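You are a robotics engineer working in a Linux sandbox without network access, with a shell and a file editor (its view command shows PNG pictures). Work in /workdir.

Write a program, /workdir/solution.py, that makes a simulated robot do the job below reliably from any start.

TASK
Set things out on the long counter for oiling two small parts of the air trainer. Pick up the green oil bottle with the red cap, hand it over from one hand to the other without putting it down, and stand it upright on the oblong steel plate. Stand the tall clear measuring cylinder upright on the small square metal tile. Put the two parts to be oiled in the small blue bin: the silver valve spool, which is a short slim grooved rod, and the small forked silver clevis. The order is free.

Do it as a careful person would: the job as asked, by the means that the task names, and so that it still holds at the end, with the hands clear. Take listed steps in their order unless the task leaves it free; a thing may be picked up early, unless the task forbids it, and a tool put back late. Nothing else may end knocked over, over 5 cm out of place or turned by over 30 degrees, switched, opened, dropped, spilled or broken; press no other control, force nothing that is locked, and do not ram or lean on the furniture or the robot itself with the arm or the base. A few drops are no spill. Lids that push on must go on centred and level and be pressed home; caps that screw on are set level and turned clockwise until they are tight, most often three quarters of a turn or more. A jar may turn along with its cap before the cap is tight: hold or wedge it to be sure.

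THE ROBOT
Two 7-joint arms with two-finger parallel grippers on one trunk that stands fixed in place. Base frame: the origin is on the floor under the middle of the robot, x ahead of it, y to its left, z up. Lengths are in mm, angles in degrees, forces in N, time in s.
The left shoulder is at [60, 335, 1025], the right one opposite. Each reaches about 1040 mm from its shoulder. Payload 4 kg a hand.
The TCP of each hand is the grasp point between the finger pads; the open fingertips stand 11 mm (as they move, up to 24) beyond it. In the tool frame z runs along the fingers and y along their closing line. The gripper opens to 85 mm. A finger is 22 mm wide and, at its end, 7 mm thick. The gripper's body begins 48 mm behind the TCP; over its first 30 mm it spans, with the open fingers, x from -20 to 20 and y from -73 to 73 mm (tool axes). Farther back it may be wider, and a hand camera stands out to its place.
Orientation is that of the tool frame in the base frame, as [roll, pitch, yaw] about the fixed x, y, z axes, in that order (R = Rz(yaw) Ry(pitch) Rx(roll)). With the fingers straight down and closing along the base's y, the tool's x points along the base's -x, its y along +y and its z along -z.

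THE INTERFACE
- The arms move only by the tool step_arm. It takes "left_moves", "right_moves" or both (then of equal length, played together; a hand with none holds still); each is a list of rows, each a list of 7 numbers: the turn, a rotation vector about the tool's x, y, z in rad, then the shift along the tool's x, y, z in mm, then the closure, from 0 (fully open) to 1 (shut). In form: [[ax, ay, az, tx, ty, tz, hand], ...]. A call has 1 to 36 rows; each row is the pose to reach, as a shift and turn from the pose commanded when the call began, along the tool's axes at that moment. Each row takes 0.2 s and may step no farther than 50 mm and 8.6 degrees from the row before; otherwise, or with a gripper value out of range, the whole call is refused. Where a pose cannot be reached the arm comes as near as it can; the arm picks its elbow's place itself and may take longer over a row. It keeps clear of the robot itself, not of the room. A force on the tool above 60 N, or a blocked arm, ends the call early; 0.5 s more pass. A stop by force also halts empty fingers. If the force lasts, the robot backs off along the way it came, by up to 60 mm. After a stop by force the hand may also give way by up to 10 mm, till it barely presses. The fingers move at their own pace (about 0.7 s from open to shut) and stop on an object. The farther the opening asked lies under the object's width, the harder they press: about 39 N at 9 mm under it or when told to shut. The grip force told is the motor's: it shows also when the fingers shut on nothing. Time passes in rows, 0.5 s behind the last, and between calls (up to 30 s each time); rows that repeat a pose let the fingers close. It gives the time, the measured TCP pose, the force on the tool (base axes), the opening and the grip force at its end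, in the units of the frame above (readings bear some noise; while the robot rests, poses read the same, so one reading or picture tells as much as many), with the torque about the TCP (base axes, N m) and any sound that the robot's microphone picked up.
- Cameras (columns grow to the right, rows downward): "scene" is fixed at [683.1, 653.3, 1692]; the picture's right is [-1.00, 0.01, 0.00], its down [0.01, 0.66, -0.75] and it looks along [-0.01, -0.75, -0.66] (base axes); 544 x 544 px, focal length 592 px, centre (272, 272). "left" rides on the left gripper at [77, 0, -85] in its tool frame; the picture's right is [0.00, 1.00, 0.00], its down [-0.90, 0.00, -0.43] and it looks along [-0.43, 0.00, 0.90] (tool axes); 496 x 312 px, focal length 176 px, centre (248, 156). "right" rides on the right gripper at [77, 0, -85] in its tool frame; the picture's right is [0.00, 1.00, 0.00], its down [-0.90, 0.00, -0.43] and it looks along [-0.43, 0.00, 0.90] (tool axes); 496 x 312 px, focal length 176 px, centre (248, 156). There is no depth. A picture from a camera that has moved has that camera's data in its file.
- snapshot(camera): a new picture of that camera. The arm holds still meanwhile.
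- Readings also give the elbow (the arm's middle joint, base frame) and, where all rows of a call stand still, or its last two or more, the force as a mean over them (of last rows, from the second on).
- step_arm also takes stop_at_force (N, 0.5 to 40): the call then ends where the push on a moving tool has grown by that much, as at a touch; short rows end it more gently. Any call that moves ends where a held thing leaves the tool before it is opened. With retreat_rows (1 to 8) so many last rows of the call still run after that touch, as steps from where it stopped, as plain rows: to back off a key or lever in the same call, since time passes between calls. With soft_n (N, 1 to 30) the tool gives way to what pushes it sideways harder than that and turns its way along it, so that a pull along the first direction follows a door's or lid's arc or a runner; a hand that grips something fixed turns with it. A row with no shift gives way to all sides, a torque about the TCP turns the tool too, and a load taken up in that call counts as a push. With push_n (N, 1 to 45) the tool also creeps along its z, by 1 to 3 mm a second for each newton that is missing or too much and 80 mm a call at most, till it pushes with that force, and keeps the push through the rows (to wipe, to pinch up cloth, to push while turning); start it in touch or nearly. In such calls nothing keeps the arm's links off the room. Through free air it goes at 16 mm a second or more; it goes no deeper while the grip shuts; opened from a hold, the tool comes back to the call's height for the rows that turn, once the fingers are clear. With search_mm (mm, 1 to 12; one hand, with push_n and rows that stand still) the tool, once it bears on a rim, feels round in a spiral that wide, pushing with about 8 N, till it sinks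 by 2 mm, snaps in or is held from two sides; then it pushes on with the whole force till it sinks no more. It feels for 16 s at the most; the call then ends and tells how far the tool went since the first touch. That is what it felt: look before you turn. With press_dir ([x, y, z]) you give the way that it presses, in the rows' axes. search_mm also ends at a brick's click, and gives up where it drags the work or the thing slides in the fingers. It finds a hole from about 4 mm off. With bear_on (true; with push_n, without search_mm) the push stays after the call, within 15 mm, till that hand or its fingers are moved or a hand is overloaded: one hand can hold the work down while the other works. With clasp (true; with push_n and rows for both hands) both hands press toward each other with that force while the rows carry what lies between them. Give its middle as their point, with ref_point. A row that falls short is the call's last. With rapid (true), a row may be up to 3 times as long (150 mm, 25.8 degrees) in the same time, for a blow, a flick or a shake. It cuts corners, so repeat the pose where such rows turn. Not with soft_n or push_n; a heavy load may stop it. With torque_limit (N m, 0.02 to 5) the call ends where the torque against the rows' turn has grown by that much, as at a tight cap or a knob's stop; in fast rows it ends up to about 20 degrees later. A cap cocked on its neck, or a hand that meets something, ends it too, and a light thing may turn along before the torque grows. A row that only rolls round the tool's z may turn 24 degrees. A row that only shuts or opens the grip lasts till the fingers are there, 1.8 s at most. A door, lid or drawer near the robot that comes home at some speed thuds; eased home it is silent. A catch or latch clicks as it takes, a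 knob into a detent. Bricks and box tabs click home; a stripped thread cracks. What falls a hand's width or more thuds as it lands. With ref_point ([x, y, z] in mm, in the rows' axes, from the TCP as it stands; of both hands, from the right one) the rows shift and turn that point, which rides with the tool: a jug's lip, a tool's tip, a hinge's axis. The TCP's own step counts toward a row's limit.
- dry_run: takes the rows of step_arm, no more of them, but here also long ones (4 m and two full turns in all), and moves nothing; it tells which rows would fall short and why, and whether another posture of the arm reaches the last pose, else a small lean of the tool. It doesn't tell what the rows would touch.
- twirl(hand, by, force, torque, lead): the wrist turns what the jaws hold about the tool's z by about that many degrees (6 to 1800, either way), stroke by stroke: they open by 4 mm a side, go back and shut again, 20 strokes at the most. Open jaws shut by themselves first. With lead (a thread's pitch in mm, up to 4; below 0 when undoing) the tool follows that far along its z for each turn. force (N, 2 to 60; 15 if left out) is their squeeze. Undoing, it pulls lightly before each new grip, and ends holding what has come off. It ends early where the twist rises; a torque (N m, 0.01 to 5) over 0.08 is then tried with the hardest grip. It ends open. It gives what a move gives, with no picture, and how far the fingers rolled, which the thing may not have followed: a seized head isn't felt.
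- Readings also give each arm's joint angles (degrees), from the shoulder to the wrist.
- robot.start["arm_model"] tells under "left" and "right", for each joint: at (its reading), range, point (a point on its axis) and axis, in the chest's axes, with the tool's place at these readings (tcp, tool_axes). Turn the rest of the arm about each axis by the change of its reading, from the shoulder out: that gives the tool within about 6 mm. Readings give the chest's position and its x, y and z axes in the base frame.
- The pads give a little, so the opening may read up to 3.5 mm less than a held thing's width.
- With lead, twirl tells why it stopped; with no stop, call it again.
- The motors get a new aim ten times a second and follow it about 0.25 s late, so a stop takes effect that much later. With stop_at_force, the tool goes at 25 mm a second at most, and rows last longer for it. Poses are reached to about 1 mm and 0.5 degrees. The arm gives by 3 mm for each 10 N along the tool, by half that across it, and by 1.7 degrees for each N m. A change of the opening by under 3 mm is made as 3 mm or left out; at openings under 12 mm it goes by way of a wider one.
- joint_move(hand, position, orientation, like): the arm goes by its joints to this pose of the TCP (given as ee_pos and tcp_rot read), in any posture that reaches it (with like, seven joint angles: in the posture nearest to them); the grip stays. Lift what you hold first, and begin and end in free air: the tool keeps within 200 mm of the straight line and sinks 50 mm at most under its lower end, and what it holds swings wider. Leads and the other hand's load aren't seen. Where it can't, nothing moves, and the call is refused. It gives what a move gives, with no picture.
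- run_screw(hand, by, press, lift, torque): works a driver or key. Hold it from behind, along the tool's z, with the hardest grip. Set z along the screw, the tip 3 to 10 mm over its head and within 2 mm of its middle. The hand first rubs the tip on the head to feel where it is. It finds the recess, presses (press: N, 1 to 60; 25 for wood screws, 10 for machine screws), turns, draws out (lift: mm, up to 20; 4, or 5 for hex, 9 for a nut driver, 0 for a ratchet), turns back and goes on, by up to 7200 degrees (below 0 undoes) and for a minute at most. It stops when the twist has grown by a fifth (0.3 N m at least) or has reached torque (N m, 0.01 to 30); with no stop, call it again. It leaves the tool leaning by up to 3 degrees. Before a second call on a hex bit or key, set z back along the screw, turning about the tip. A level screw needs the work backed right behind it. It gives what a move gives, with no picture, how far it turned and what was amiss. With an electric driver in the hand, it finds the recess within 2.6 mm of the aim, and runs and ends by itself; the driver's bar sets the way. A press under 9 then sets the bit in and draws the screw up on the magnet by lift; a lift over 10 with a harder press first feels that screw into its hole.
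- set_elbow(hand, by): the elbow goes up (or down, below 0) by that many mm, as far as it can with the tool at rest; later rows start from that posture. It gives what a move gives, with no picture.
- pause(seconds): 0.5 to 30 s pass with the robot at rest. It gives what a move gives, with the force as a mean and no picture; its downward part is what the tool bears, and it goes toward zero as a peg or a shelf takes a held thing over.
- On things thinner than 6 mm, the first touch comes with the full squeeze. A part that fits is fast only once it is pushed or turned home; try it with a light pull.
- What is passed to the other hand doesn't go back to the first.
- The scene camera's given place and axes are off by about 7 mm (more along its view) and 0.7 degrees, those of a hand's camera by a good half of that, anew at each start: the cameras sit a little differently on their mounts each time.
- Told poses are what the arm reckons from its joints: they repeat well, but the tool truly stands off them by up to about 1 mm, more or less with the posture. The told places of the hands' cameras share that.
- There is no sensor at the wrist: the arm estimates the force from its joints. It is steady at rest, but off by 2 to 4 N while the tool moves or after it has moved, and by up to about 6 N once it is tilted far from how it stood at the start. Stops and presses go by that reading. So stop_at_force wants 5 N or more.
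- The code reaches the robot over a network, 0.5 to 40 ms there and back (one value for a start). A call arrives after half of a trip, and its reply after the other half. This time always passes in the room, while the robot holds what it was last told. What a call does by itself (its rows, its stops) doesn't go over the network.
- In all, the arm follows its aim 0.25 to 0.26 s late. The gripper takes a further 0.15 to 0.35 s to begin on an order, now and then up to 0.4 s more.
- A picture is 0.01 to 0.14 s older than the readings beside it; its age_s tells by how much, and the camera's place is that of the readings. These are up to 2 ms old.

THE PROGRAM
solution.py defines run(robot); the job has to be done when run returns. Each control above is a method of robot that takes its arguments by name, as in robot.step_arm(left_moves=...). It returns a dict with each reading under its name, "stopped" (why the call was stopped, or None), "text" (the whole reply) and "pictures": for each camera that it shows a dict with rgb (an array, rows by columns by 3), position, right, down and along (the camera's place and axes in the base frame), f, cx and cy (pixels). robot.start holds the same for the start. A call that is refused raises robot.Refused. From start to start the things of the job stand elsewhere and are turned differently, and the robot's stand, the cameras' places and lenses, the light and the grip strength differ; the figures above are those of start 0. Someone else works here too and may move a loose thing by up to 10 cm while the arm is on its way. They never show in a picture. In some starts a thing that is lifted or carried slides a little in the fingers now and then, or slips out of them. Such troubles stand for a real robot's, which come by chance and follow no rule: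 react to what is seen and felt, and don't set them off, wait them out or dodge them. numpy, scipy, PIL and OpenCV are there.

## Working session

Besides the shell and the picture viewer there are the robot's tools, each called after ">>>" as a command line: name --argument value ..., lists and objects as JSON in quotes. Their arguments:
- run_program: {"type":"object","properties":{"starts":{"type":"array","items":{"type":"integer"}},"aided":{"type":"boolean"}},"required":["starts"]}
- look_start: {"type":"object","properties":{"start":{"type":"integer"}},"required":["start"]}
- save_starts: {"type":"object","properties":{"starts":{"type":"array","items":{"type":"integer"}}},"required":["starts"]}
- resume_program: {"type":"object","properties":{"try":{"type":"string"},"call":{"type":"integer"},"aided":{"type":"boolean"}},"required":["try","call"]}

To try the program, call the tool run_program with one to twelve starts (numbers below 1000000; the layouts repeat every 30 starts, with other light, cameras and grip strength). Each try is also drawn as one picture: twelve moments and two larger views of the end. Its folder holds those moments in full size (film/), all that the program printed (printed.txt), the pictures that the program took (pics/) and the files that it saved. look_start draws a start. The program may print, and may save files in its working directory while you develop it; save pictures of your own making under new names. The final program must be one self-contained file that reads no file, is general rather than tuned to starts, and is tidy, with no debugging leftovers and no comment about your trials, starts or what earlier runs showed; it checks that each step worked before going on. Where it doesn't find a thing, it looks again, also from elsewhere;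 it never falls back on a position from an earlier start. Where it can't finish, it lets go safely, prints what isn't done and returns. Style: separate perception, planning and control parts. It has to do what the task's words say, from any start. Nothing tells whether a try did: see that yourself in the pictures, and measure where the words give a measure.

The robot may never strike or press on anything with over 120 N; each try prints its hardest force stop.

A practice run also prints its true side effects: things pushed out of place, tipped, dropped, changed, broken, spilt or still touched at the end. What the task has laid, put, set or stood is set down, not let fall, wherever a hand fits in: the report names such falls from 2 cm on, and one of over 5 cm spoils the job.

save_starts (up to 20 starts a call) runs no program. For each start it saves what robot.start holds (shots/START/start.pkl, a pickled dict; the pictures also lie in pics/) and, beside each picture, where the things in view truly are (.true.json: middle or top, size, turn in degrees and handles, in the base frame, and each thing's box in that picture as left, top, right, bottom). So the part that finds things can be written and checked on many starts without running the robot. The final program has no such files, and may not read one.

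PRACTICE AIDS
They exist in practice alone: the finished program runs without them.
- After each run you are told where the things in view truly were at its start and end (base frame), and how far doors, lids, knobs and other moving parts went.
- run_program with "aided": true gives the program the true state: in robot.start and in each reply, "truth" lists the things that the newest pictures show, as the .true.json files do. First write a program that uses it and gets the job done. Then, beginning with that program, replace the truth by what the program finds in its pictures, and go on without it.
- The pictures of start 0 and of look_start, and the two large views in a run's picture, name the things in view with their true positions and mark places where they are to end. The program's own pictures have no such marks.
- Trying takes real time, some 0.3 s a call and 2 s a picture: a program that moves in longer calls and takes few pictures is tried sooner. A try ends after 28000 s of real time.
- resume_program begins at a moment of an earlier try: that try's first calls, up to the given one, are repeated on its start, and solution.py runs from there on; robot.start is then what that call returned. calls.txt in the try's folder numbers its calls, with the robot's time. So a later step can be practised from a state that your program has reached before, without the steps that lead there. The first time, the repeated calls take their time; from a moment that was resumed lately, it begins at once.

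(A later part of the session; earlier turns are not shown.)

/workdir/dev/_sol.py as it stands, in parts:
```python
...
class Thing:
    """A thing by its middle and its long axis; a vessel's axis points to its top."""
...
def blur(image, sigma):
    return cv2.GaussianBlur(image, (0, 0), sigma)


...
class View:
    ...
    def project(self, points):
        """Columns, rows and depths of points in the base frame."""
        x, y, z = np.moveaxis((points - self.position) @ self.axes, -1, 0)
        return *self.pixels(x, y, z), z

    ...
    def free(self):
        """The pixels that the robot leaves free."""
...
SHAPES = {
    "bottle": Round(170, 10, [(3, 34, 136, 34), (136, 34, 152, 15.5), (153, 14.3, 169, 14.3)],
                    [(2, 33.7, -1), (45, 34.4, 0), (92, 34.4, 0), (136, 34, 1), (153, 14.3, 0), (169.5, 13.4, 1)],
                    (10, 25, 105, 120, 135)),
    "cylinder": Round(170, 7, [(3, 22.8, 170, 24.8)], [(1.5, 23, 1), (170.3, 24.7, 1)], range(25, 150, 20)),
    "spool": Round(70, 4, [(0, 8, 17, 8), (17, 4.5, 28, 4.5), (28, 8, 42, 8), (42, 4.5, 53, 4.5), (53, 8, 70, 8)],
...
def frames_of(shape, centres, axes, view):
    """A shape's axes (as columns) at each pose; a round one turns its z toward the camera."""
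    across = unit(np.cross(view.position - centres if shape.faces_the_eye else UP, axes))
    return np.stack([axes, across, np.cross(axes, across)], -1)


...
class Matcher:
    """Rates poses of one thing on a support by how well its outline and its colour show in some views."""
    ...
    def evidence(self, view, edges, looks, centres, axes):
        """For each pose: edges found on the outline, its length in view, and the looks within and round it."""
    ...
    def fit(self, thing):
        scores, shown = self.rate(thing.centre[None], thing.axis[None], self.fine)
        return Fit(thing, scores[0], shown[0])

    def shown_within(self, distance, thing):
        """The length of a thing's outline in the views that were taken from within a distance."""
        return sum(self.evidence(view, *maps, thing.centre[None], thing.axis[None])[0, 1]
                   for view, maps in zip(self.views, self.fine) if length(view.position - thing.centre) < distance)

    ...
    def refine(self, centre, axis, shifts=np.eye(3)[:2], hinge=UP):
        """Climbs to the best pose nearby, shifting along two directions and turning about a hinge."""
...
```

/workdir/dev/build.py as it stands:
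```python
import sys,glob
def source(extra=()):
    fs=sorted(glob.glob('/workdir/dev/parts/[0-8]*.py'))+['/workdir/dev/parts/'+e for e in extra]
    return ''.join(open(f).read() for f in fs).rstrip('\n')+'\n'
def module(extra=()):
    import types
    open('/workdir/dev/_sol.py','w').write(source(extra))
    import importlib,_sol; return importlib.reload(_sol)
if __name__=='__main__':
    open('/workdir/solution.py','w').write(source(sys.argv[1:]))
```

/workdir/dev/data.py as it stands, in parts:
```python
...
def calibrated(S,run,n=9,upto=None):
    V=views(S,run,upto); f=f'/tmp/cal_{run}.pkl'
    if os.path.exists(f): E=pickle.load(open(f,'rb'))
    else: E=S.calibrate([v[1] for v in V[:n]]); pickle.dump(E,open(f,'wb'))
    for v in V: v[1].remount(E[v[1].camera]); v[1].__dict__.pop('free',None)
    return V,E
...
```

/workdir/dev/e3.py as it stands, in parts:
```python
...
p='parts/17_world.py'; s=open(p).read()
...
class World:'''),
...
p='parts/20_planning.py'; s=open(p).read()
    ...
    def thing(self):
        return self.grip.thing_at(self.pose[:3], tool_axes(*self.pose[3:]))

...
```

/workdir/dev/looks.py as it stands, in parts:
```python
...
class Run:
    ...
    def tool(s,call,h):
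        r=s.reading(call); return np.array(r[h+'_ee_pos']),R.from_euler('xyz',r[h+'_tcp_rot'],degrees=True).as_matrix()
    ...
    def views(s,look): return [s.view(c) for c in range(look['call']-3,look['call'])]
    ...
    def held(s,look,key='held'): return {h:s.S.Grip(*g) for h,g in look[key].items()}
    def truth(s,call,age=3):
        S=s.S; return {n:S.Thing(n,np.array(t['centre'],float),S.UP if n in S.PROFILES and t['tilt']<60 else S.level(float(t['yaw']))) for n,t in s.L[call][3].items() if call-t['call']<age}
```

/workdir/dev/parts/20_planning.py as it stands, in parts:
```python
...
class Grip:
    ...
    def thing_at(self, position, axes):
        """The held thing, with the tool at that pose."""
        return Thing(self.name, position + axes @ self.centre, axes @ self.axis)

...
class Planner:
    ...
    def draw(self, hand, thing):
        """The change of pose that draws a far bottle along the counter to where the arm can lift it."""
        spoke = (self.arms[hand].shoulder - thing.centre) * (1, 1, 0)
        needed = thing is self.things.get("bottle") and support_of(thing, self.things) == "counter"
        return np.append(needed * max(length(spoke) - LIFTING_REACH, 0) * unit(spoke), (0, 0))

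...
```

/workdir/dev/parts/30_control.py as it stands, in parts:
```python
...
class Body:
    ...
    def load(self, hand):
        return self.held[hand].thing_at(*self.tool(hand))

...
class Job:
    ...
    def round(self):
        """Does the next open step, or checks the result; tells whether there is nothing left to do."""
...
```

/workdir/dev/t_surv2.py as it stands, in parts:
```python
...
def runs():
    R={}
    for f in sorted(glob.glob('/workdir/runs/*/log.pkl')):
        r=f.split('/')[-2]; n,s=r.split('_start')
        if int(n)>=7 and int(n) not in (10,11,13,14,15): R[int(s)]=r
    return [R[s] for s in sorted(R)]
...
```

```bash
cd /workdir/dev; python3 t_surv.py 021_start72 bottle
```

```text
{'scene': array([ 0., -3.,  5.,  0.,  0., -1.]), 'left': array([-2., -3., -5., -0., -0., -0.]), 'right': array([-0.,  3., -1., -0.,  0., -0.])}
bottle truth [ 489. -401.  985.] 0.0
  0.21 [ 489. -400.  985.] 0 shown 1310 ['0.75', '1309.80', '0.85', '0.76', '0.46']
  0.21 [ 489. -400.  985.] 0 shown 1311 ['0.73', '1311.31', '0.85', '0.76', '0.47']
  0.21 [ 489. -400.  985.] 0 shown 1307 ['0.76', '1307.31', '0.85', '0.76', '0.46']
  0.15 [ 484. -408.  985.] 0 shown 1156 ['0.31', '1155.58', '0.72', '0.75', '0.46']
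  at truth 0.21 [ 489. -400.  985.] ['0.76', '1307.31', '0.85', '0.76', '0.46']
      left 0.93 of 36
      left 0.00 of 0
      left 0.81 of 113
      left 0.00 of 0
      right 0.87 of 243
      right 0.54 of 63
      right 0.72 of 112
      right 0.83 of 369
      scene 0.75 of 371
```

View /workdir/dev/m0.png

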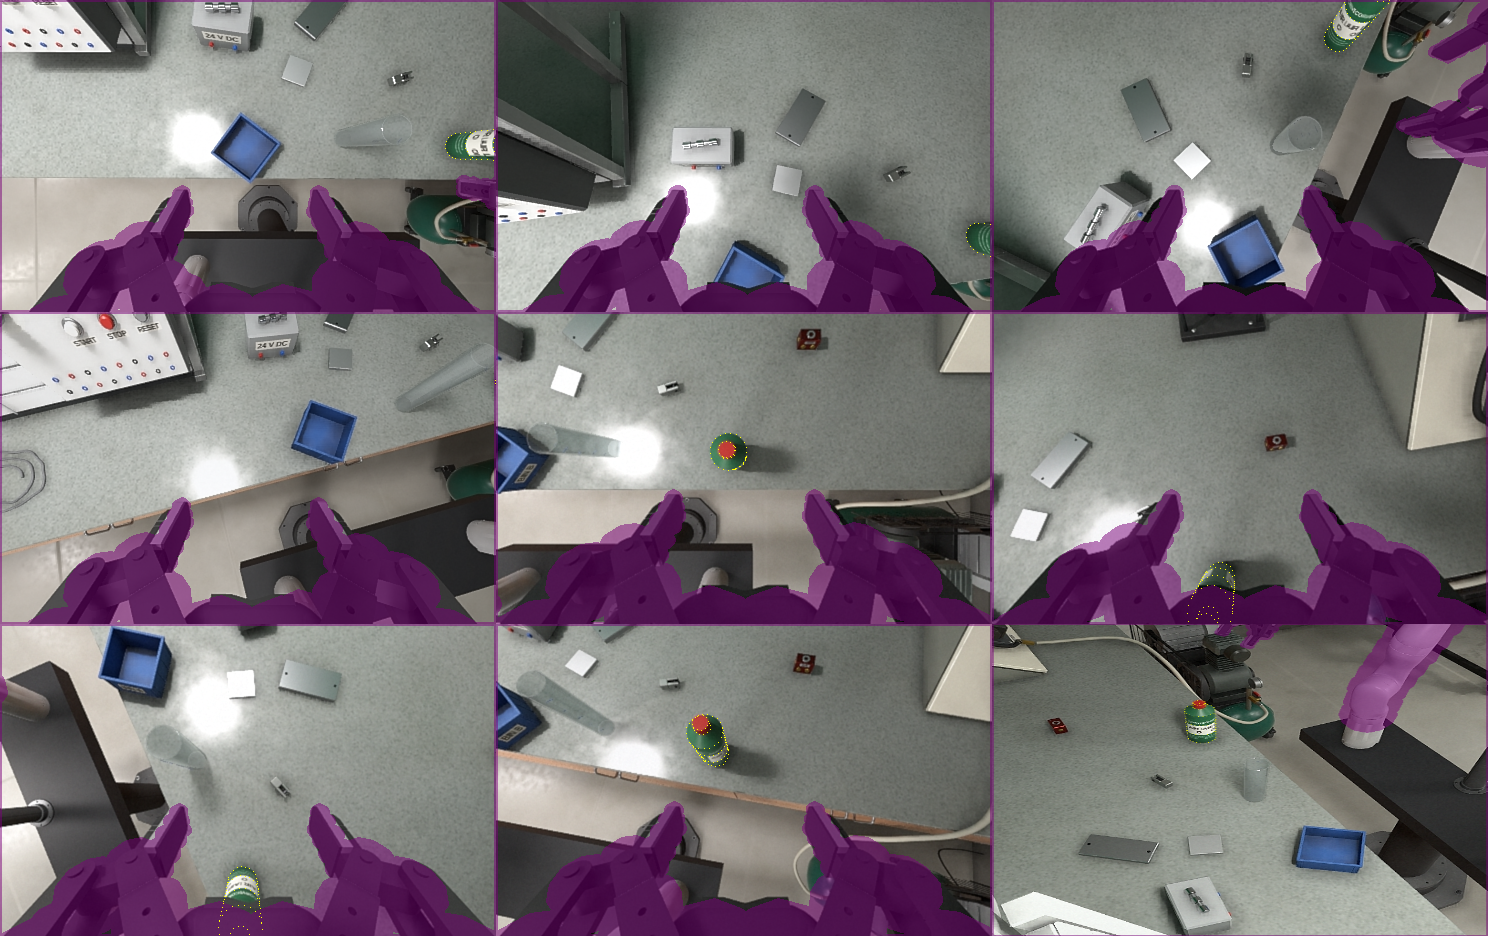

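```bash
cd /workdir/dev; cat > t_green.py <<'E'
import t_surv2 as T2,sys,time,numpy as np,data,pickle
from multiprocessing import Pool
S=T2.S
def one(run):
    V,E=data.calibrated(S,run,upto=22); views=[v[1] for v in V][:9]; T=data.truth(S,V[8][2]); out=[]
    for v in views:
        image=np.log(S.blur(v.rgb,0.7)+12); pale=v.free&(np.ptp(image,axis=-1)<0.35); image-=np.median(image[pale],0)
        for name in('bottle','bin','valve'):
            t=T[name]; sh=S.SHAPES[name]; fr=S.frames_of(sh,t.centre,t.axis,v); P=t.centre+(fr@sh.core).T
            c,r,d=v.project(P)
            for k,(x,y,z) in enumerate(zip(c,r,d)):
                if z>10 and 0<x<v.rgb.shape[1]-1 and 0<y<v.rgb.shape[0]-1 and v.free[int(y+.5),int(x+.5)]: out.append((name,v.camera,k,image[int(y+.5),int(x+.5)],v.rgb[int(y+.5),int(x+.5)]))
    return out
if __name__=='__main__':
    rs=T2.runs()
    with Pool(2) as p: X=dict(zip(rs,p.map(one,rs,1)))
    pickle.dump(X,open('/tmp/green.pkl','wb'))
E
export OMP_NUM_THREADS=1 OPENBLAS_NUM_THREADS=1; time python3 t_green.py; python3 - <<'E'
import pickle,numpy as np
np.set_printoptions(precision=2,suppress=True,linewidth=200)
X=pickle.load(open('/tmp/green.pkl','rb'))
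print(len(X))
for o in X['021_start72']:
    if o[0]=='bottle': print(o[1],o[2],o[3]-o[3][1],o[4].astype(int),end=' | ')
print()
def tint(im,w):
    a,b=np.roll(im,1,-1),np.roll(im,2,-1); return np.clip((im-(1-w)*np.maximum(a,b)-w*np.minimum(a,b)-0.1)/0.15,0,1)
for name,ch in(('bottle',1),('bin',2),('valve',0)):
  for w in(0,0.25,0.5):
    f=[1-tint(np.array([o[3] for o in x if o[0]==name]),w)[:,ch].mean() for x in X.values()]
    print(name,w,np.percentile(f,[0,50,90,100]))
for w in(0,0.25,0.5):
    f=[1-tint(np.array([o[3] for o in x if o[0]=='bottle']),w)[:,:2].max(-1).mean() for x in X.values()]
    print('bottle green or red',w,np.percentile(f,[0,50,90,100]))
for k in range(5): print(k,tint(np.array([o[3] for x in X.values() for o in x if o[0]=='bottle' and o[2]==k]),0.25).mean(0))
E
```

```text
54
left 0 [-0.39  0.   -0.2 ] [ 91 140 110] | left 1 [ 0.03  0.   -0.  ] [238 237 227] | left 0 [-0.37  0.   -0.18] [ 89 132 105] | left 0 [-0.11  0.   -0.07] [117 136 119] | left 1 [0.03 0.   0.  ] [199 198 188] | right 0 [ 0.65  0.   -0.18] [108  50  37] | right 1 [ 0.84  0.   -0.09] [146  55  47] | right 2 [ 1.1   0.   -0.02] [192  56  52] | right 3 [ 1.09  0.   -0.03] [192  57  51] | right 4 [ 1.07  0.   -0.04] [194  61  54] | right 0 [-0.18  0.   -0.11] [49 63 52] | right 1 [-0.21  0.   -0.13] [41 55 44] | right 0 [0.04 0.   0.  ] [235 233 224] | right 1 [-0.01  0.   -0.02] [226 233 219] | right 0 [-0.18  0.   -0.11] [ 85 105  88] | right 1 [-0.33  0.   -0.18] [45 70 52] | right 2 [-0.55  0.   -0.27] [38 77 52] | right 3 [-0.33  0.   -0.26] [42 68 46] | right 4 [ 1.14  0.   -0.13] [101  24  18] | scene 0 [-0.13  0.   -0.05] [171 196 174] | scene 1 [0.01 0.   0.01] [243 243 230] | scene 2 [-0.35  0.   -0.16] [ 80 123  94] | scene 3 [-0.18  0.   -0.07] [144 176 151] | scene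 4 [-0.15  0.   -0.06] [148 178 156] | 
bottle 0 [0.29 0.55 0.76 0.81]
bottle 0.25 [0.23 0.48 0.68 0.75]
bottle 0.5 [0.23 0.46 0.64 0.7 ]
bin 0 [0.   0.   0.04 0.12]
bin 0.25 [0.   0.   0.04 0.12]
bin 0.5 [0.   0.   0.03 0.12]
valve 0 [0.08 0.19 0.3  0.56]
valve 0.25 [0.08 0.18 0.29 0.56]
valve 0.5 [0.08 0.18 0.29 0.56]
bottle green or red 0 [0.15 0.43 0.56 0.68]
bottle green or red 0.25 [0.06 0.36 0.5  0.57]
bottle green or red 0.5 [0.01 0.32 0.46 0.54]
0 [0.02 0.53 0.  ]
1 [0.03 0.37 0.  ]
2 [0.11 0.79 0.  ]
3 [0.22 0.57 0.  ]
4 [0.55 0.28 0.  ]
real	0m35.631s
user	1m3.636s
sys	0m4.768s
```

```bash
cd /workdir/dev; cat t_replay.py; cat t_follow.py | head -50; cat show.py | head -12
```

```text
"""replays the looks of runs through the tracker: false alarms with true beliefs; recall with displaced beliefs"""
import build,looks,sys,glob,os,pickle,time,numpy as np
S=build.module(); np.set_printoptions(precision=1,suppress=True,linewidth=200)
def one(run):
    R=looks.Run(S,run); rng=np.random.default_rng(0); out=[]; B=R.things(R.looks[0]); W=S.World(); t0=time.process_time(); spent=0
    for li,lk in enumerate(R.looks):
        call=lk['call']-1; T=R.truth(call,9999); fresh=R.truth(call,3); V=R.views(lk); held=R.held(lk,'held_after'); names={g.name for g in held.values()}
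        T['supply']=B['supply']; T['valve']=B['valve']
        loads={g.name:g.thing_at(*R.tool(call,h)) for h,g in held.items()}; things={n:t for n,t in T.items() if n not in names}
        things={n:(t if n in B and n in S.BYSTANDERS else S.Thing(n,t.centre+1.5*S.level(rng.uniform(0,360)),t.axis)) for n,t in things.items()}
        W.things=dict(things); t0=time.process_time(); W.update(V,loads); spent+=time.process_time()-t0
        tcps=[R.tool(call,h)[0] for h in S.HANDS]
        for n,t in things.items():
            if n not in fresh or (n in S.PROFILES and not t.standing): continue
            d=S.length(W.things[n].centre-T[n].centre); near=min(S.length(p-t.centre) for p in tcps)
            out.append(dict(kind='stay',run=run,call=call,name=n,d=d,gone=bool(W.gone[n]),near=near,sup=S.support_of(t,things)))
        for n,t in things.items():
            if n not in fresh or (n in S.PROFILES and not t.standing) or S.support_of(t,things) not in('counter','supply'): continue
            near=min(S.length(p-t.centre) for p in tcps)
            if (near>190 and li%6) or any(S.support_of(o,things)==n for o in things.values()): continue
            for k in range(30):
                dist=rng.uniform(25,100); c=t.centre+dist*S.level(rng.uniform(0,360)); p=S.Thing(n,c,t.axis if t.standing else S.level(t.yaw+rng.uniform(-15,15)))
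                sup=S.support_of(t,things)
                if (things[sup].gap_to(c)<-10 if sup!='counter' else c[0]>470 and all(o.gap_to(c)>max(S.SIZES[n][:2])/2 for m,o in things.items() if m!=n) and c[1]<S.trainer_side(things)-50):
                    W.things={**things,n:p}; W.follow(n,V,loads)
                    out.append(dict(kind='move',run=run,call=call,name=n,d=S.length(W.things[n].centre-T[n].centre),went=S.length(W.things[n].centre-c),dist=dist,gone=bool(W.gone[n]),near=near)); break
    print(run,'cpu per look %.2f'%(spent/len(R.looks)),flush=True)
    return out
def report(D):
    for n in S.SIZES:
        A=[r for r in D if r['name']==n and r['kind']=='stay']
        bad=[r for r in A if r['d']>6]; gone=[r for r in A if r['gone']]
        print(n,len(A),'false moves',[(r['run'][-3:],r['call'],round(r['d'])) for r in bad][:8],len(bad),'false gone',[(r['run'][-3:],r['call'],round(r['near'])) for r in gone][:6],len(gone))
        for lo,hi in((0,190),(190,1e9)):
            M=[r for r in D if r['name']==n and r['kind']=='move' and lo<r['near']<=hi]
            if M: print('    near' if lo==0 else '    far ',len(M),'found',sum(r['d']<7 for r in M),'gone',sum(r['d']>=7 and r['gone'] for r in M),'wrong jump',sum(r['d']>=7 and r['went']>20 for r in M),'missed',[(r['run'][-3:],r['call'],round(r['dist'])) for r in M if r['d']>=7 and not r['gone']][:6*(lo==0)])
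if __name__=='__main__':
    from multiprocessing import Pool
    runs=[os.path.basename(r) for a in sys.argv[1:] for r in sorted(glob.glob('/workdir/runs/'+a))]
    with Pool(2) as p: D=sum(p.map(one,runs,1),[])
    pickle.dump(D,open('/tmp/replay.pkl','wb')); report(D)
# how well does Arm.follow predict the posture after step_arm calls?
import build,looks,sys,glob,os,numpy as np
from scipy.spatial.transform import Rotation as Ro
S=build.module()
for run in sorted(glob.glob('/workdir/runs/'+sys.argv[1])):
    R=looks.Run(S,os.path.basename(run)); W=[]
    for i,(n,k,r,T) in enumerate(R.L):
        if n=='step_arm' and not r['stopped']:
            h='left' if 'left_moves' in k else 'right'; rows=np.array(k[h+'_moves']); p,a=R.tool(i-1,h)
            if len(rows)<4: continue
            poses=S.pose_of(p+rows[:,3:6]@a.T,a@Ro.from_rotvec(rows[:,:3]).as_matrix())
            q=R.arms[h].follow(R.joints(i-1,h),poses[None])[0,-1]; q1=R.joints(i,h)
            e=S.length(R.arms[h].forward(q)[2][3]-R.arms[h].forward(q1)[2][3]); W.append((e,i,abs(q-q1).max(),q1,q))
        if n=='joint_move':
            d=R.joints(i,k['hand'])-k['like']
            if abs(d).max()>6: print('  joint_move',i,d,np.array(k['like']))
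    W.sort(key=lambda w:-w[0]); print(R.name,'median elbow err %.1f'%np.median([w[0] for w in W]),*['\n   %.0fmm call %d %.0f %s %s'%w for w in W[:int(sys.argv[2])]])
import pickle,sys,glob,numpy as np
np.set_printoptions(precision=1,suppress=True,linewidth=200)
def log(run): return pickle.load(open(glob.glob(f'/workdir/runs/{run}*/log.pkl')[0],'rb'))
if __name__=='__main__':
    L=log(sys.argv[1]); a,b=int(sys.argv[2]),int(sys.argv[3]); thing=sys.argv[4] if len(sys.argv)>4 else None
    for i in range(a,min(b+1,len(L))):
        n,k,r,T=L[i][:4]
        tr=f" | {np.array(T[thing]['centre'])} y{T[thing]['yaw']:.0f} t{T[thing]['tilt']} age{i-T[thing]['call']}" if thing in T else ''
        if n=='snapshot': print(i,'snap',k['camera'],tr); continue
        h=k.get('hand') or ('left' if 'left_moves' in k else 'right')
        if h+'_ee_pos' not in r: print(i,n); continue
        print(i,n[:5],h[0],'t%.0f'%r['t'],np.array(r[h+'_ee_pos']),np.array(r[h+'_tcp_rot'])[1:],'F',np.array(r[h+'_contact_force']),'o',r[h+'_opening'],r[h+'_grasp_force'],(r['stopped'] or '')[:70],tr)
```

```bash
cd /workdir/dev; cat > binlog.py <<'E'
import pickle,numpy as np,sys
np.set_printoptions(precision=1,suppress=True,linewidth=200)
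run,a,b,h,part=sys.argv[1],int(sys.argv[2]),int(sys.argv[3]),sys.argv[4],sys.argv[5]
L=pickle.load(open(f'/workdir/runs/{run}/log.pkl','rb')); K=pickle.load(open(f'/workdir/runs/{run}/looks.pkl','rb'))
bel={k['call']-1:k for k in K}
for i in range(a,b):
    n,k,r,T=L[i]
    if 'left_ee_pos' in r:
        T=L[i+3][3] if i+3<len(L) else T; B=bel.get(i+3)
        print(i,n[:4],np.array(r[h+'_ee_pos']),np.round(r[h+'_tcp_rot'][1:]),'|',np.int32(T[part]['centre']),'bin',np.int32(T['bin']['centre'][:2]),'bel',B['after']['bin'][1][:2] if B else '')
E
python3 binlog.py 021_start68 262 330 left spool; echo; python3 binlog.py 021_start65 256 330 left spool
```

```text
264 step [826.3 203.4 996.8] [-40.   0.] | [830 203 997] bin [536 -64] bel 
265 step [826.2 203.5 996.8] [-40.   0.] | [830 203 997] bin [536 -64] bel 
266 step [826.2 203.4 996.9] [-40.   0.] | [830 203 997] bin [536 -64] bel 
267 step [ 826.   203.  1010.8] [-40.  -0.] | [830 203 997] bin [536 -64] bel [534.1 -66.1]
271 step [ 688.3   77.  1011. ] [-21.  20.] | [687  76 994] bin [536 -64] bel [534.1 -66.1]
275 step [611.1   4.  972.9] [-10.  31.] | [608   1 956] bin [536 -64] bel [534.1 -66.1]
279 step [601.4   0.8 973.4] [-10.  32.] | [598  -2 957] bin [534 -65] bel [534.1 -66.1]
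283 step [589.7  -3.1 973.2] [-8. 33.] | [586  -6 957] bin [525 -72] bel [534.1 -66.1]
287 step [581.  -11.2 972.9] [-7. 34.] | [577 -15 956] bin [516 -81] bel [534.1 -66.1]
291 step [580.8 -12.3 972.5] [-7. 30.] | [576 -15 956] bin [515 -82] bel [534.1 -66.1]
295 step [579.4 -14.3 972.5] [-7. 26.] | [575 -17 956] bin [513 -84] bel [534.1 -66.1]
299 step [579.  -14.  972.5] [-7. 22.] | [574 -17 956] bin [512 -84] bel [534.1 -66.1]
303 step [577.3 -17.  972.7] [-7. 18.] | [572 -19 956] bin [510 -85] bel [508.1 -86. ]
310 step [577.8 -16.1 977. ] [-7. 18.] | [573 -18 961] bin [510 -86] bel [508.1 -86. ]
314 step [577.  -17.9 976.9] [-7. 18.] | [572 -20 961] bin [510 -86] bel [508.1 -86. ]
318 step [573.3 -28.6 976.8] [-6. 21.] | [568 -31 961] bin [510 -86] bel [508.1 -86. ]
322 step [570.7 -39.6 977.3] [-5. 24.] | [565 -42 961] bin [510 -86] bel [508.1 -86. ]
326 step [567.7 -51.6 976.8] [-4. 27.] | [562 -55 961] bin [510 -86] bel [508.1 -86. ]

256 step [831.1 370.8 997.1] [-30.  -1.] | [832 370 996] bin [620 130] bel 
257 step [ 831.1  370.1 1010.5] [-30.  -0.] | [832 370 996] bin [620 130] bel [623.1 128.4]
261 step [ 725.1  236.1 1011.3] [-15. -48.] | [723 238 997] bin [620 130] bel [623.1 128.4]
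265 step [713.8  81.2 974.1] [-15. -48.] | [712  83 960] bin [620 130] bel [623.1 128.4]
269 step [707.9  83.6 973.6] [-14. -52.] | [706  85 960] bin [620 130] bel [623.1 128.4]
273 step [699.4  84.4 975.1] [-13. -56.] | [697  87 961] bin [620 130] bel [623.1 128.4]
277 step [692.7  86.3 974. ] [-12. -59.] | [691  89 960] bin [620 130] bel [623.1 128.4]
281 step [685.2  87.5 973.6] [-10. -62.] | [683  91 960] bin [620 130] bel [623.1 128.4]
285 step [678.   88.3 974.2] [ -9. -66.] | [676  92 960] bin [620 130] bel [621.2 131.6]
289 step [678.5  98.9 974. ] [ -8. -70.] | [677 103 960] bin [620 130] bel [621.2 131.6]
293 step [679.2 112.1 973. ] [ -7. -73.] | [677 116 960] bin [620 130] bel [621.2 131.6]
297 step [680.2 123.  974.9] [ -6. -76.] | [679 127 961] bin [620 130] bel [621.2 131.6]
301 step [680.1 132.9 973.7] [ -6. -79.] | [679 138 960] bin [620 130] bel [621.2 131.6]
305 step [681.2 146.4 973.3] [ -5. -82.] | [680 151 960] bin [620 130] bel [621.2 131.6]
309 step [670.5 147.8 973.5] [ -4. -85.] | [670 153 960] bin [620 130] bel [621.9 127.6]
313 step [671.  137.3 973.5] [ -3. -86.] | [670 142 960] bin [620 130] bel [621.9 127.6]
317 step [671.3 125.6 974. ] [ -3. -87.] | [671 131 961] bin [620 130] bel [621.9 127.6]
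321 step [671.5 115.9 973.5] [ -3. -88.] | [671 121 960] bin [620 130] bel [621.9 127.6]
325 step [669.6 107.  973.5] [ -2. -89.] | [669 112 961] bin [620 130] bel [621.9 127.2]
329 step [664.9  95.9 973.7] [ -2. -90.] | [665 102 961] bin [620 130] bel [622.2 130.8]
```

```bash
cd /workdir/runs; ls 013_start14 | head; for r in 010_start6 011_start6 013_start14 014_start18 015_start18; do echo == $r; cat $r/printed.txt | head -20; done; cat ../dev/resume.py; grep -n "laid" ../dev/parts_ctx5/*.py | head
```

```text
calls.txt
film
film.png
pics
printed.txt
solution.py
== 010_start6
20 clevis r -18 
50 spool l 6 
calls 98 looks 16 cpu 30
== 011_start6
20 clevis r -18 aside
55 clevis r 33 
85 spool l 6 
  call 127 moved spool [-20.6  -4.    0. ]
calls 133 looks 23 cpu 46
== 013_start14
[596.7, 130.4, 982.4] None [('rod clevis', [602.0, 136.0, 963.0]), ('parts bin', [660.0, 150.0, 925.0])]
[605.8, 134.2, 981.6] None [('rod clevis', [611.0, 139.0, 963.0]), ('parts bin', [660.0, 150.0, 925.0])]
[616.3, 138.5, 982.2] None [('rod clevis', [621.0, 146.0, 929.0]), ('parts bin', [660.0, 150.0, 925.0])]
[622.0, 139.9, 981.6] stopped in row 1 (left hand): the held thing left the tool; the commanded pose is now the measured one [('rod clevis', [645.0, 177.0, 913.0]), ('parts bin', [660.0, 150.0, 925.0])]
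== 014_start18
[360.1, 379.9, 1227.1] None [('rod clevis', [536.0, -88.0, 967.0]), ('parts bin', [577.0, 103.0, 925.0])]
[370.2, 383.8, 1227.4] None [('rod clevis', [536.0, -88.0, 967.0]), ('parts bin', [577.0, 103.0, 925.0])]
[380.2, 388.1, 1227.5] None [('rod clevis', [536.0, -88.0, 967.0]), ('parts bin', [577.0, 103.0, 925.0])]
[389.8, 391.8, 1226.8] None [('rod clevis', [536.0, -88.0, 967.0]), ('parts bin', [577.0, 103.0, 925.0])]
[400.0, 396.1, 1227.8] None [('rod clevis', [536.0, -88.0, 967.0]), ('parts bin', [577.0, 103.0, 925.0])]
[409.7, 400.3, 1228.0] None [('rod clevis', [536.0, -88.0, 967.0]), ('parts bin', [577.0, 103.0, 925.0])]
[420.0, 404.0, 1227.2] None [('rod clevis', [536.0, -88.0, 967.0]), ('parts bin', [577.0, 103.0, 925.0])]
== 015_start18
2.5 3.0 2.4 3.2 ([577.0, 103.0], 42.0) ([577.0, 102.0], 42.0)
2 2.1 0.8 3.1 ([577.0, 102.0], 42.0) ([567.0, 33.0], 34.0)
"""resume.py RUN CALL keeper laid,laid [code]: builds solution.py for resume_program"""
import sys,pickle,build,numpy as np
run,call,keeper,laid=sys.argv[1],int(sys.argv[2]),sys.argv[3],sys.argv[4].split(',')
L=pickle.load(open(f'/workdir/runs/{run}/log.pkl','rb')); lk=[l for l in pickle.load(open(f'/workdir/runs/{run}/looks.pkl','rb')) if l['call']-1<=call][-1]
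def pl(x): return {k:pl(v) for k,v in x.items()} if isinstance(x,dict) else np.array(x).tolist()
R=dict(start=dict(arm_model=pl(L[0][2]['arm_model'])),keeper=None if keeper=='-' else keeper,laid=laid,mounts=pl(lk['mounts']),things={n:(pl(t[1]),pl(t[2])) for n,t in lk['after'].items()},code=sys.argv[5] if len(sys.argv)>5 else '')
open('/workdir/solution.py','w').write(build.source(['90_truth.py']).replace('RESUME={}',f'RESUME={R!r}'))
../dev/parts_ctx5/20_planning.py:623:        """The state in which the spool, the more awkward part, lies where it is best laid."""
../dev/parts_ctx5/90_truth.py:56:        s.laid=set(RESUME['laid']); s.keeper=RESUME['keeper']; s.world.mounts={k:np.array(v) for k,v in RESUME['mounts'].items()}
```

```bash
cd /workdir/dev; cat looks.py; cat > t_bin.py <<'E'
import build,looks,sys,numpy as np,cv2,data
S=build.module(); np.set_printoptions(precision=1,suppress=True,linewidth=200)
R=looks.Run(S,sys.argv[1]); a,b=int(sys.argv[2]),int(sys.argv[3]); ims=[]
for lk in R.looks:
    call=lk['call']-1
    if not a<=call<=b: continue
    T=R.truth(call,9999); V=R.views(lk); B={n:S.Thing(*t) for n,t in lk['before'].items()}; held=R.held(lk,'held_after')
    loads={g.name:g.thing_at(*R.tool(call,h)) for h,g in held.items()}
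    m=S.Matcher('bin',V,{**B,**loads},'counter',B['bin'].centre); old=m.fit(B['bin']); new=m.refine(B['bin'].centre,B['bin'].axis); tr=m.fit(T['bin'])
    per=lambda t:' '.join('%.2f/%.0f'%(e[0]/(e[1]+1e-9),e[1]) for e in (m.evidence(v,*mp,t.centre[None],t.axis[None])[0] for v,mp in zip(V,m.fine)))
    print(call,'true-bel',(T['bin'].centre-B['bin'].centre)[:2],'old %.2f new %.2f true %.2f'%(old.score,new.score,tr.score),'new-true',(new.thing.centre-T['bin'].centre)[:2],'close %.0f'%m.shown_within(350,new.thing),'| new',per(new.thing))
    ims.append(np.hstack([cv2.resize(data.draw(S,v,[B['bin']],1),(312*v.rgb.shape[1]//v.rgb.shape[0],312)) for v in V]))
cv2.imwrite('m0.png',np.vstack(ims[:4])[...,::-1])
E
python3 t_bin.py 021_start68 276 310; cp m0.png m1.png;  python3 t_bin.py 021_start65 276 330
```

```text
"""replay of logged looks"""
import show,pickle,glob,numpy as np
from scipy.spatial.transform import Rotation as R
class Run:
    def __init__(s,S,run):
        s.S=S; s.name=run; s.dir=glob.glob(f'/workdir/runs/{run}')[0]; s.L=pickle.load(open(s.dir+'/log.pkl','rb')); s.looks=pickle.load(open(s.dir+'/looks.pkl','rb'))
        st=s.L[0][2]; s.arms={h:S.Arm(st['arm_model'][h],np.array(st['chest position'])) for h in S.HANDS}; s.mounts=s.looks[0]['mounts'] if s.looks else {}
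    def reading(s,call):
        while 'left_ee_pos' not in s.L[call][2]: call-=1
        return s.L[call][2]
    def joints(s,call,h): return np.array(s.reading(call)[h+'_joint angles'])
    def tool(s,call,h):
        r=s.reading(call); return np.array(r[h+'_ee_pos']),R.from_euler('xyz',r[h+'_tcp_rot'],degrees=True).as_matrix()
    def balls(s,call,h,load=None): return np.vstack(s.arms[h].balls(s.joints(call,h),min(85,s.reading(call)[h+'_opening']),load))
    def view(s,call):
        n,k,r,T=s.L[call]; v=s.S.View(k['camera'],r['pictures'][k['camera']],np.vstack([s.balls(call,h) for h in s.S.HANDS])); v.remount(s.mounts.get(k['camera'],np.zeros(6))); return v
    def views(s,look): return [s.view(c) for c in range(look['call']-3,look['call'])]
    def look_at(s,call): return [l for l in s.looks if l['call']-1<=call][-1]
    def things(s,look,key='before'): return {n:s.S.Thing(*t) for n,t in look[key].items()}
    def held(s,look,key='held'): return {h:s.S.Grip(*g) for h,g in look[key].items()}
    def truth(s,call,age=3):
        S=s.S; return {n:S.Thing(n,np.array(t['centre'],float),S.UP if n in S.PROFILES and t['tilt']<60 else S.level(float(t['yaw']))) for n,t in s.L[call][3].items() if call-t['call']<age}
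278 true-bel [1.9 2.1] old 0.53 new 0.59 true 0.53 new-true [-1.9  0. ] close 4 | new 0.62/93 0.35/4 0.67/471
282 true-bel [-0.1  1.1] old 0.50 new 0.57 true 0.51 new-true [-1.4 -0.5] close 6 | new 0.57/104 0.49/6 0.65/476
286 true-bel [-9.1 -5.9] old 0.31 new 0.59 true 0.54 new-true [-1.2 -0.8] close 7 | new 0.62/134 0.40/7 0.66/485
290 true-bel [-18.1 -14.9] old 0.06 new 0.45 true 0.51 new-true [0.6 4. ] close 8 | new 0.43/113 0.29/8 0.52/476
294 true-bel [-19.1 -15.9] old 0.03 new 0.43 true 0.47 new-true [4.2 0.4] close 30 | new 0.28/114 0.39/30 0.53/470
298 true-bel [-21.1 -17.9] old 0.00 new 0.41 true 0.49 new-true [4.6 2.4] close 25 | new 0.25/106 0.38/25 0.50/461
302 true-bel [-22.1 -17.9] old 0.00 new 0.44 true 0.52 new-true [5.  2.5] close 46 | new 0.30/109 0.51/46 0.53/454
306 true-bel [-24.1 -18.9] old 0.04 new 0.36 true 0.51 new-true [4.8 6.6] close 54 | new 0.36/79 0.27/54 0.43/441
309 true-bel [1.9 0. ] old 0.58 new 0.59 true 0.51 new-true [-2.2  0.4] close 57 | new 0.67/92 0.48/57 0.66/469
276 true-bel [-3.1  1.6] old 0.47 new 0.65 true 0.56 new-true [1.  2.2] close 8 | new 0.73/38 0.42/8 0.83/215
280 true-bel [-3.1  1.6] old 0.46 new 0.62 true 0.55 new-true [0.6 1.9] close 31 | new 0.74/48 0.50/31 0.84/173
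284 true-bel [-3.1  1.6] old 0.42 new 0.61 true 0.51 new-true [1.  2.6] close 43 | new 0.75/67 0.40/43 0.87/145
288 true-bel [-3.1  1.6] old 0.44 new 0.59 true 0.47 new-true [1.2 1.6] close 151 | new 0.73/95 0.52/151 0.81/160
292 true-bel [-1.2 -1.6] old 0.49 new 0.56 true 0.47 new-true [-0.1 -2.2] close 369 | new 0.65/122 0.59/369 0.61/214
296 true-bel [-1.2 -1.6] old 0.52 new 0.53 true 0.50 new-true [ 0.2 -2. ] close 459 | new 0.59/162 0.54/459 0.62/228
300 true-bel [-1.2 -1.6] old 0.52 new 0.57 true 0.53 new-true [-0.5 -2.2] close 451 | new 0.59/188 0.61/451 0.61/262
304 true-bel [-1.2 -1.6] old 0.48 new 0.54 true 0.51 new-true [ 2.2 -2.4] close 400 | new 0.52/188 0.62/400 0.57/280
308 true-bel [-1.2 -1.6] old 0.48 new 0.55 true 0.55 new-true [3.1 1.1] close 415 | new 0.54/145 0.56/415 0.66/244
312 true-bel [-1.2 -1.6] old 0.52 new 0.63 true 0.52 new-true [ 1.9 -2.4] close 415 | new 0.62/162 0.74/415 0.61/278
316 true-bel [-1.9  2.4] old 0.59 new 0.61 true 0.50 new-true [ 1.9 -2.8] close 401 | new 0.55/228 0.74/401 0.60/256
320 true-bel [-1.9  2.4] old 0.53 new 0.56 true 0.53 new-true [ 0.9 -2.4] close 491 | new 0.59/249 0.59/491 0.62/260
324 true-bel [-1.9  2.4] old 0.51 new 0.55 true 0.57 new-true [ 0.2 -3.8] close 474 | new 0.60/221 0.55/474 0.61/291
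328 true-bel [-1.9  2.4] old 0.50 new 0.57 true 0.47 new-true [ 1.9 -2.8] close 477 | new 0.53/161 0.66/477 0.58/237
```

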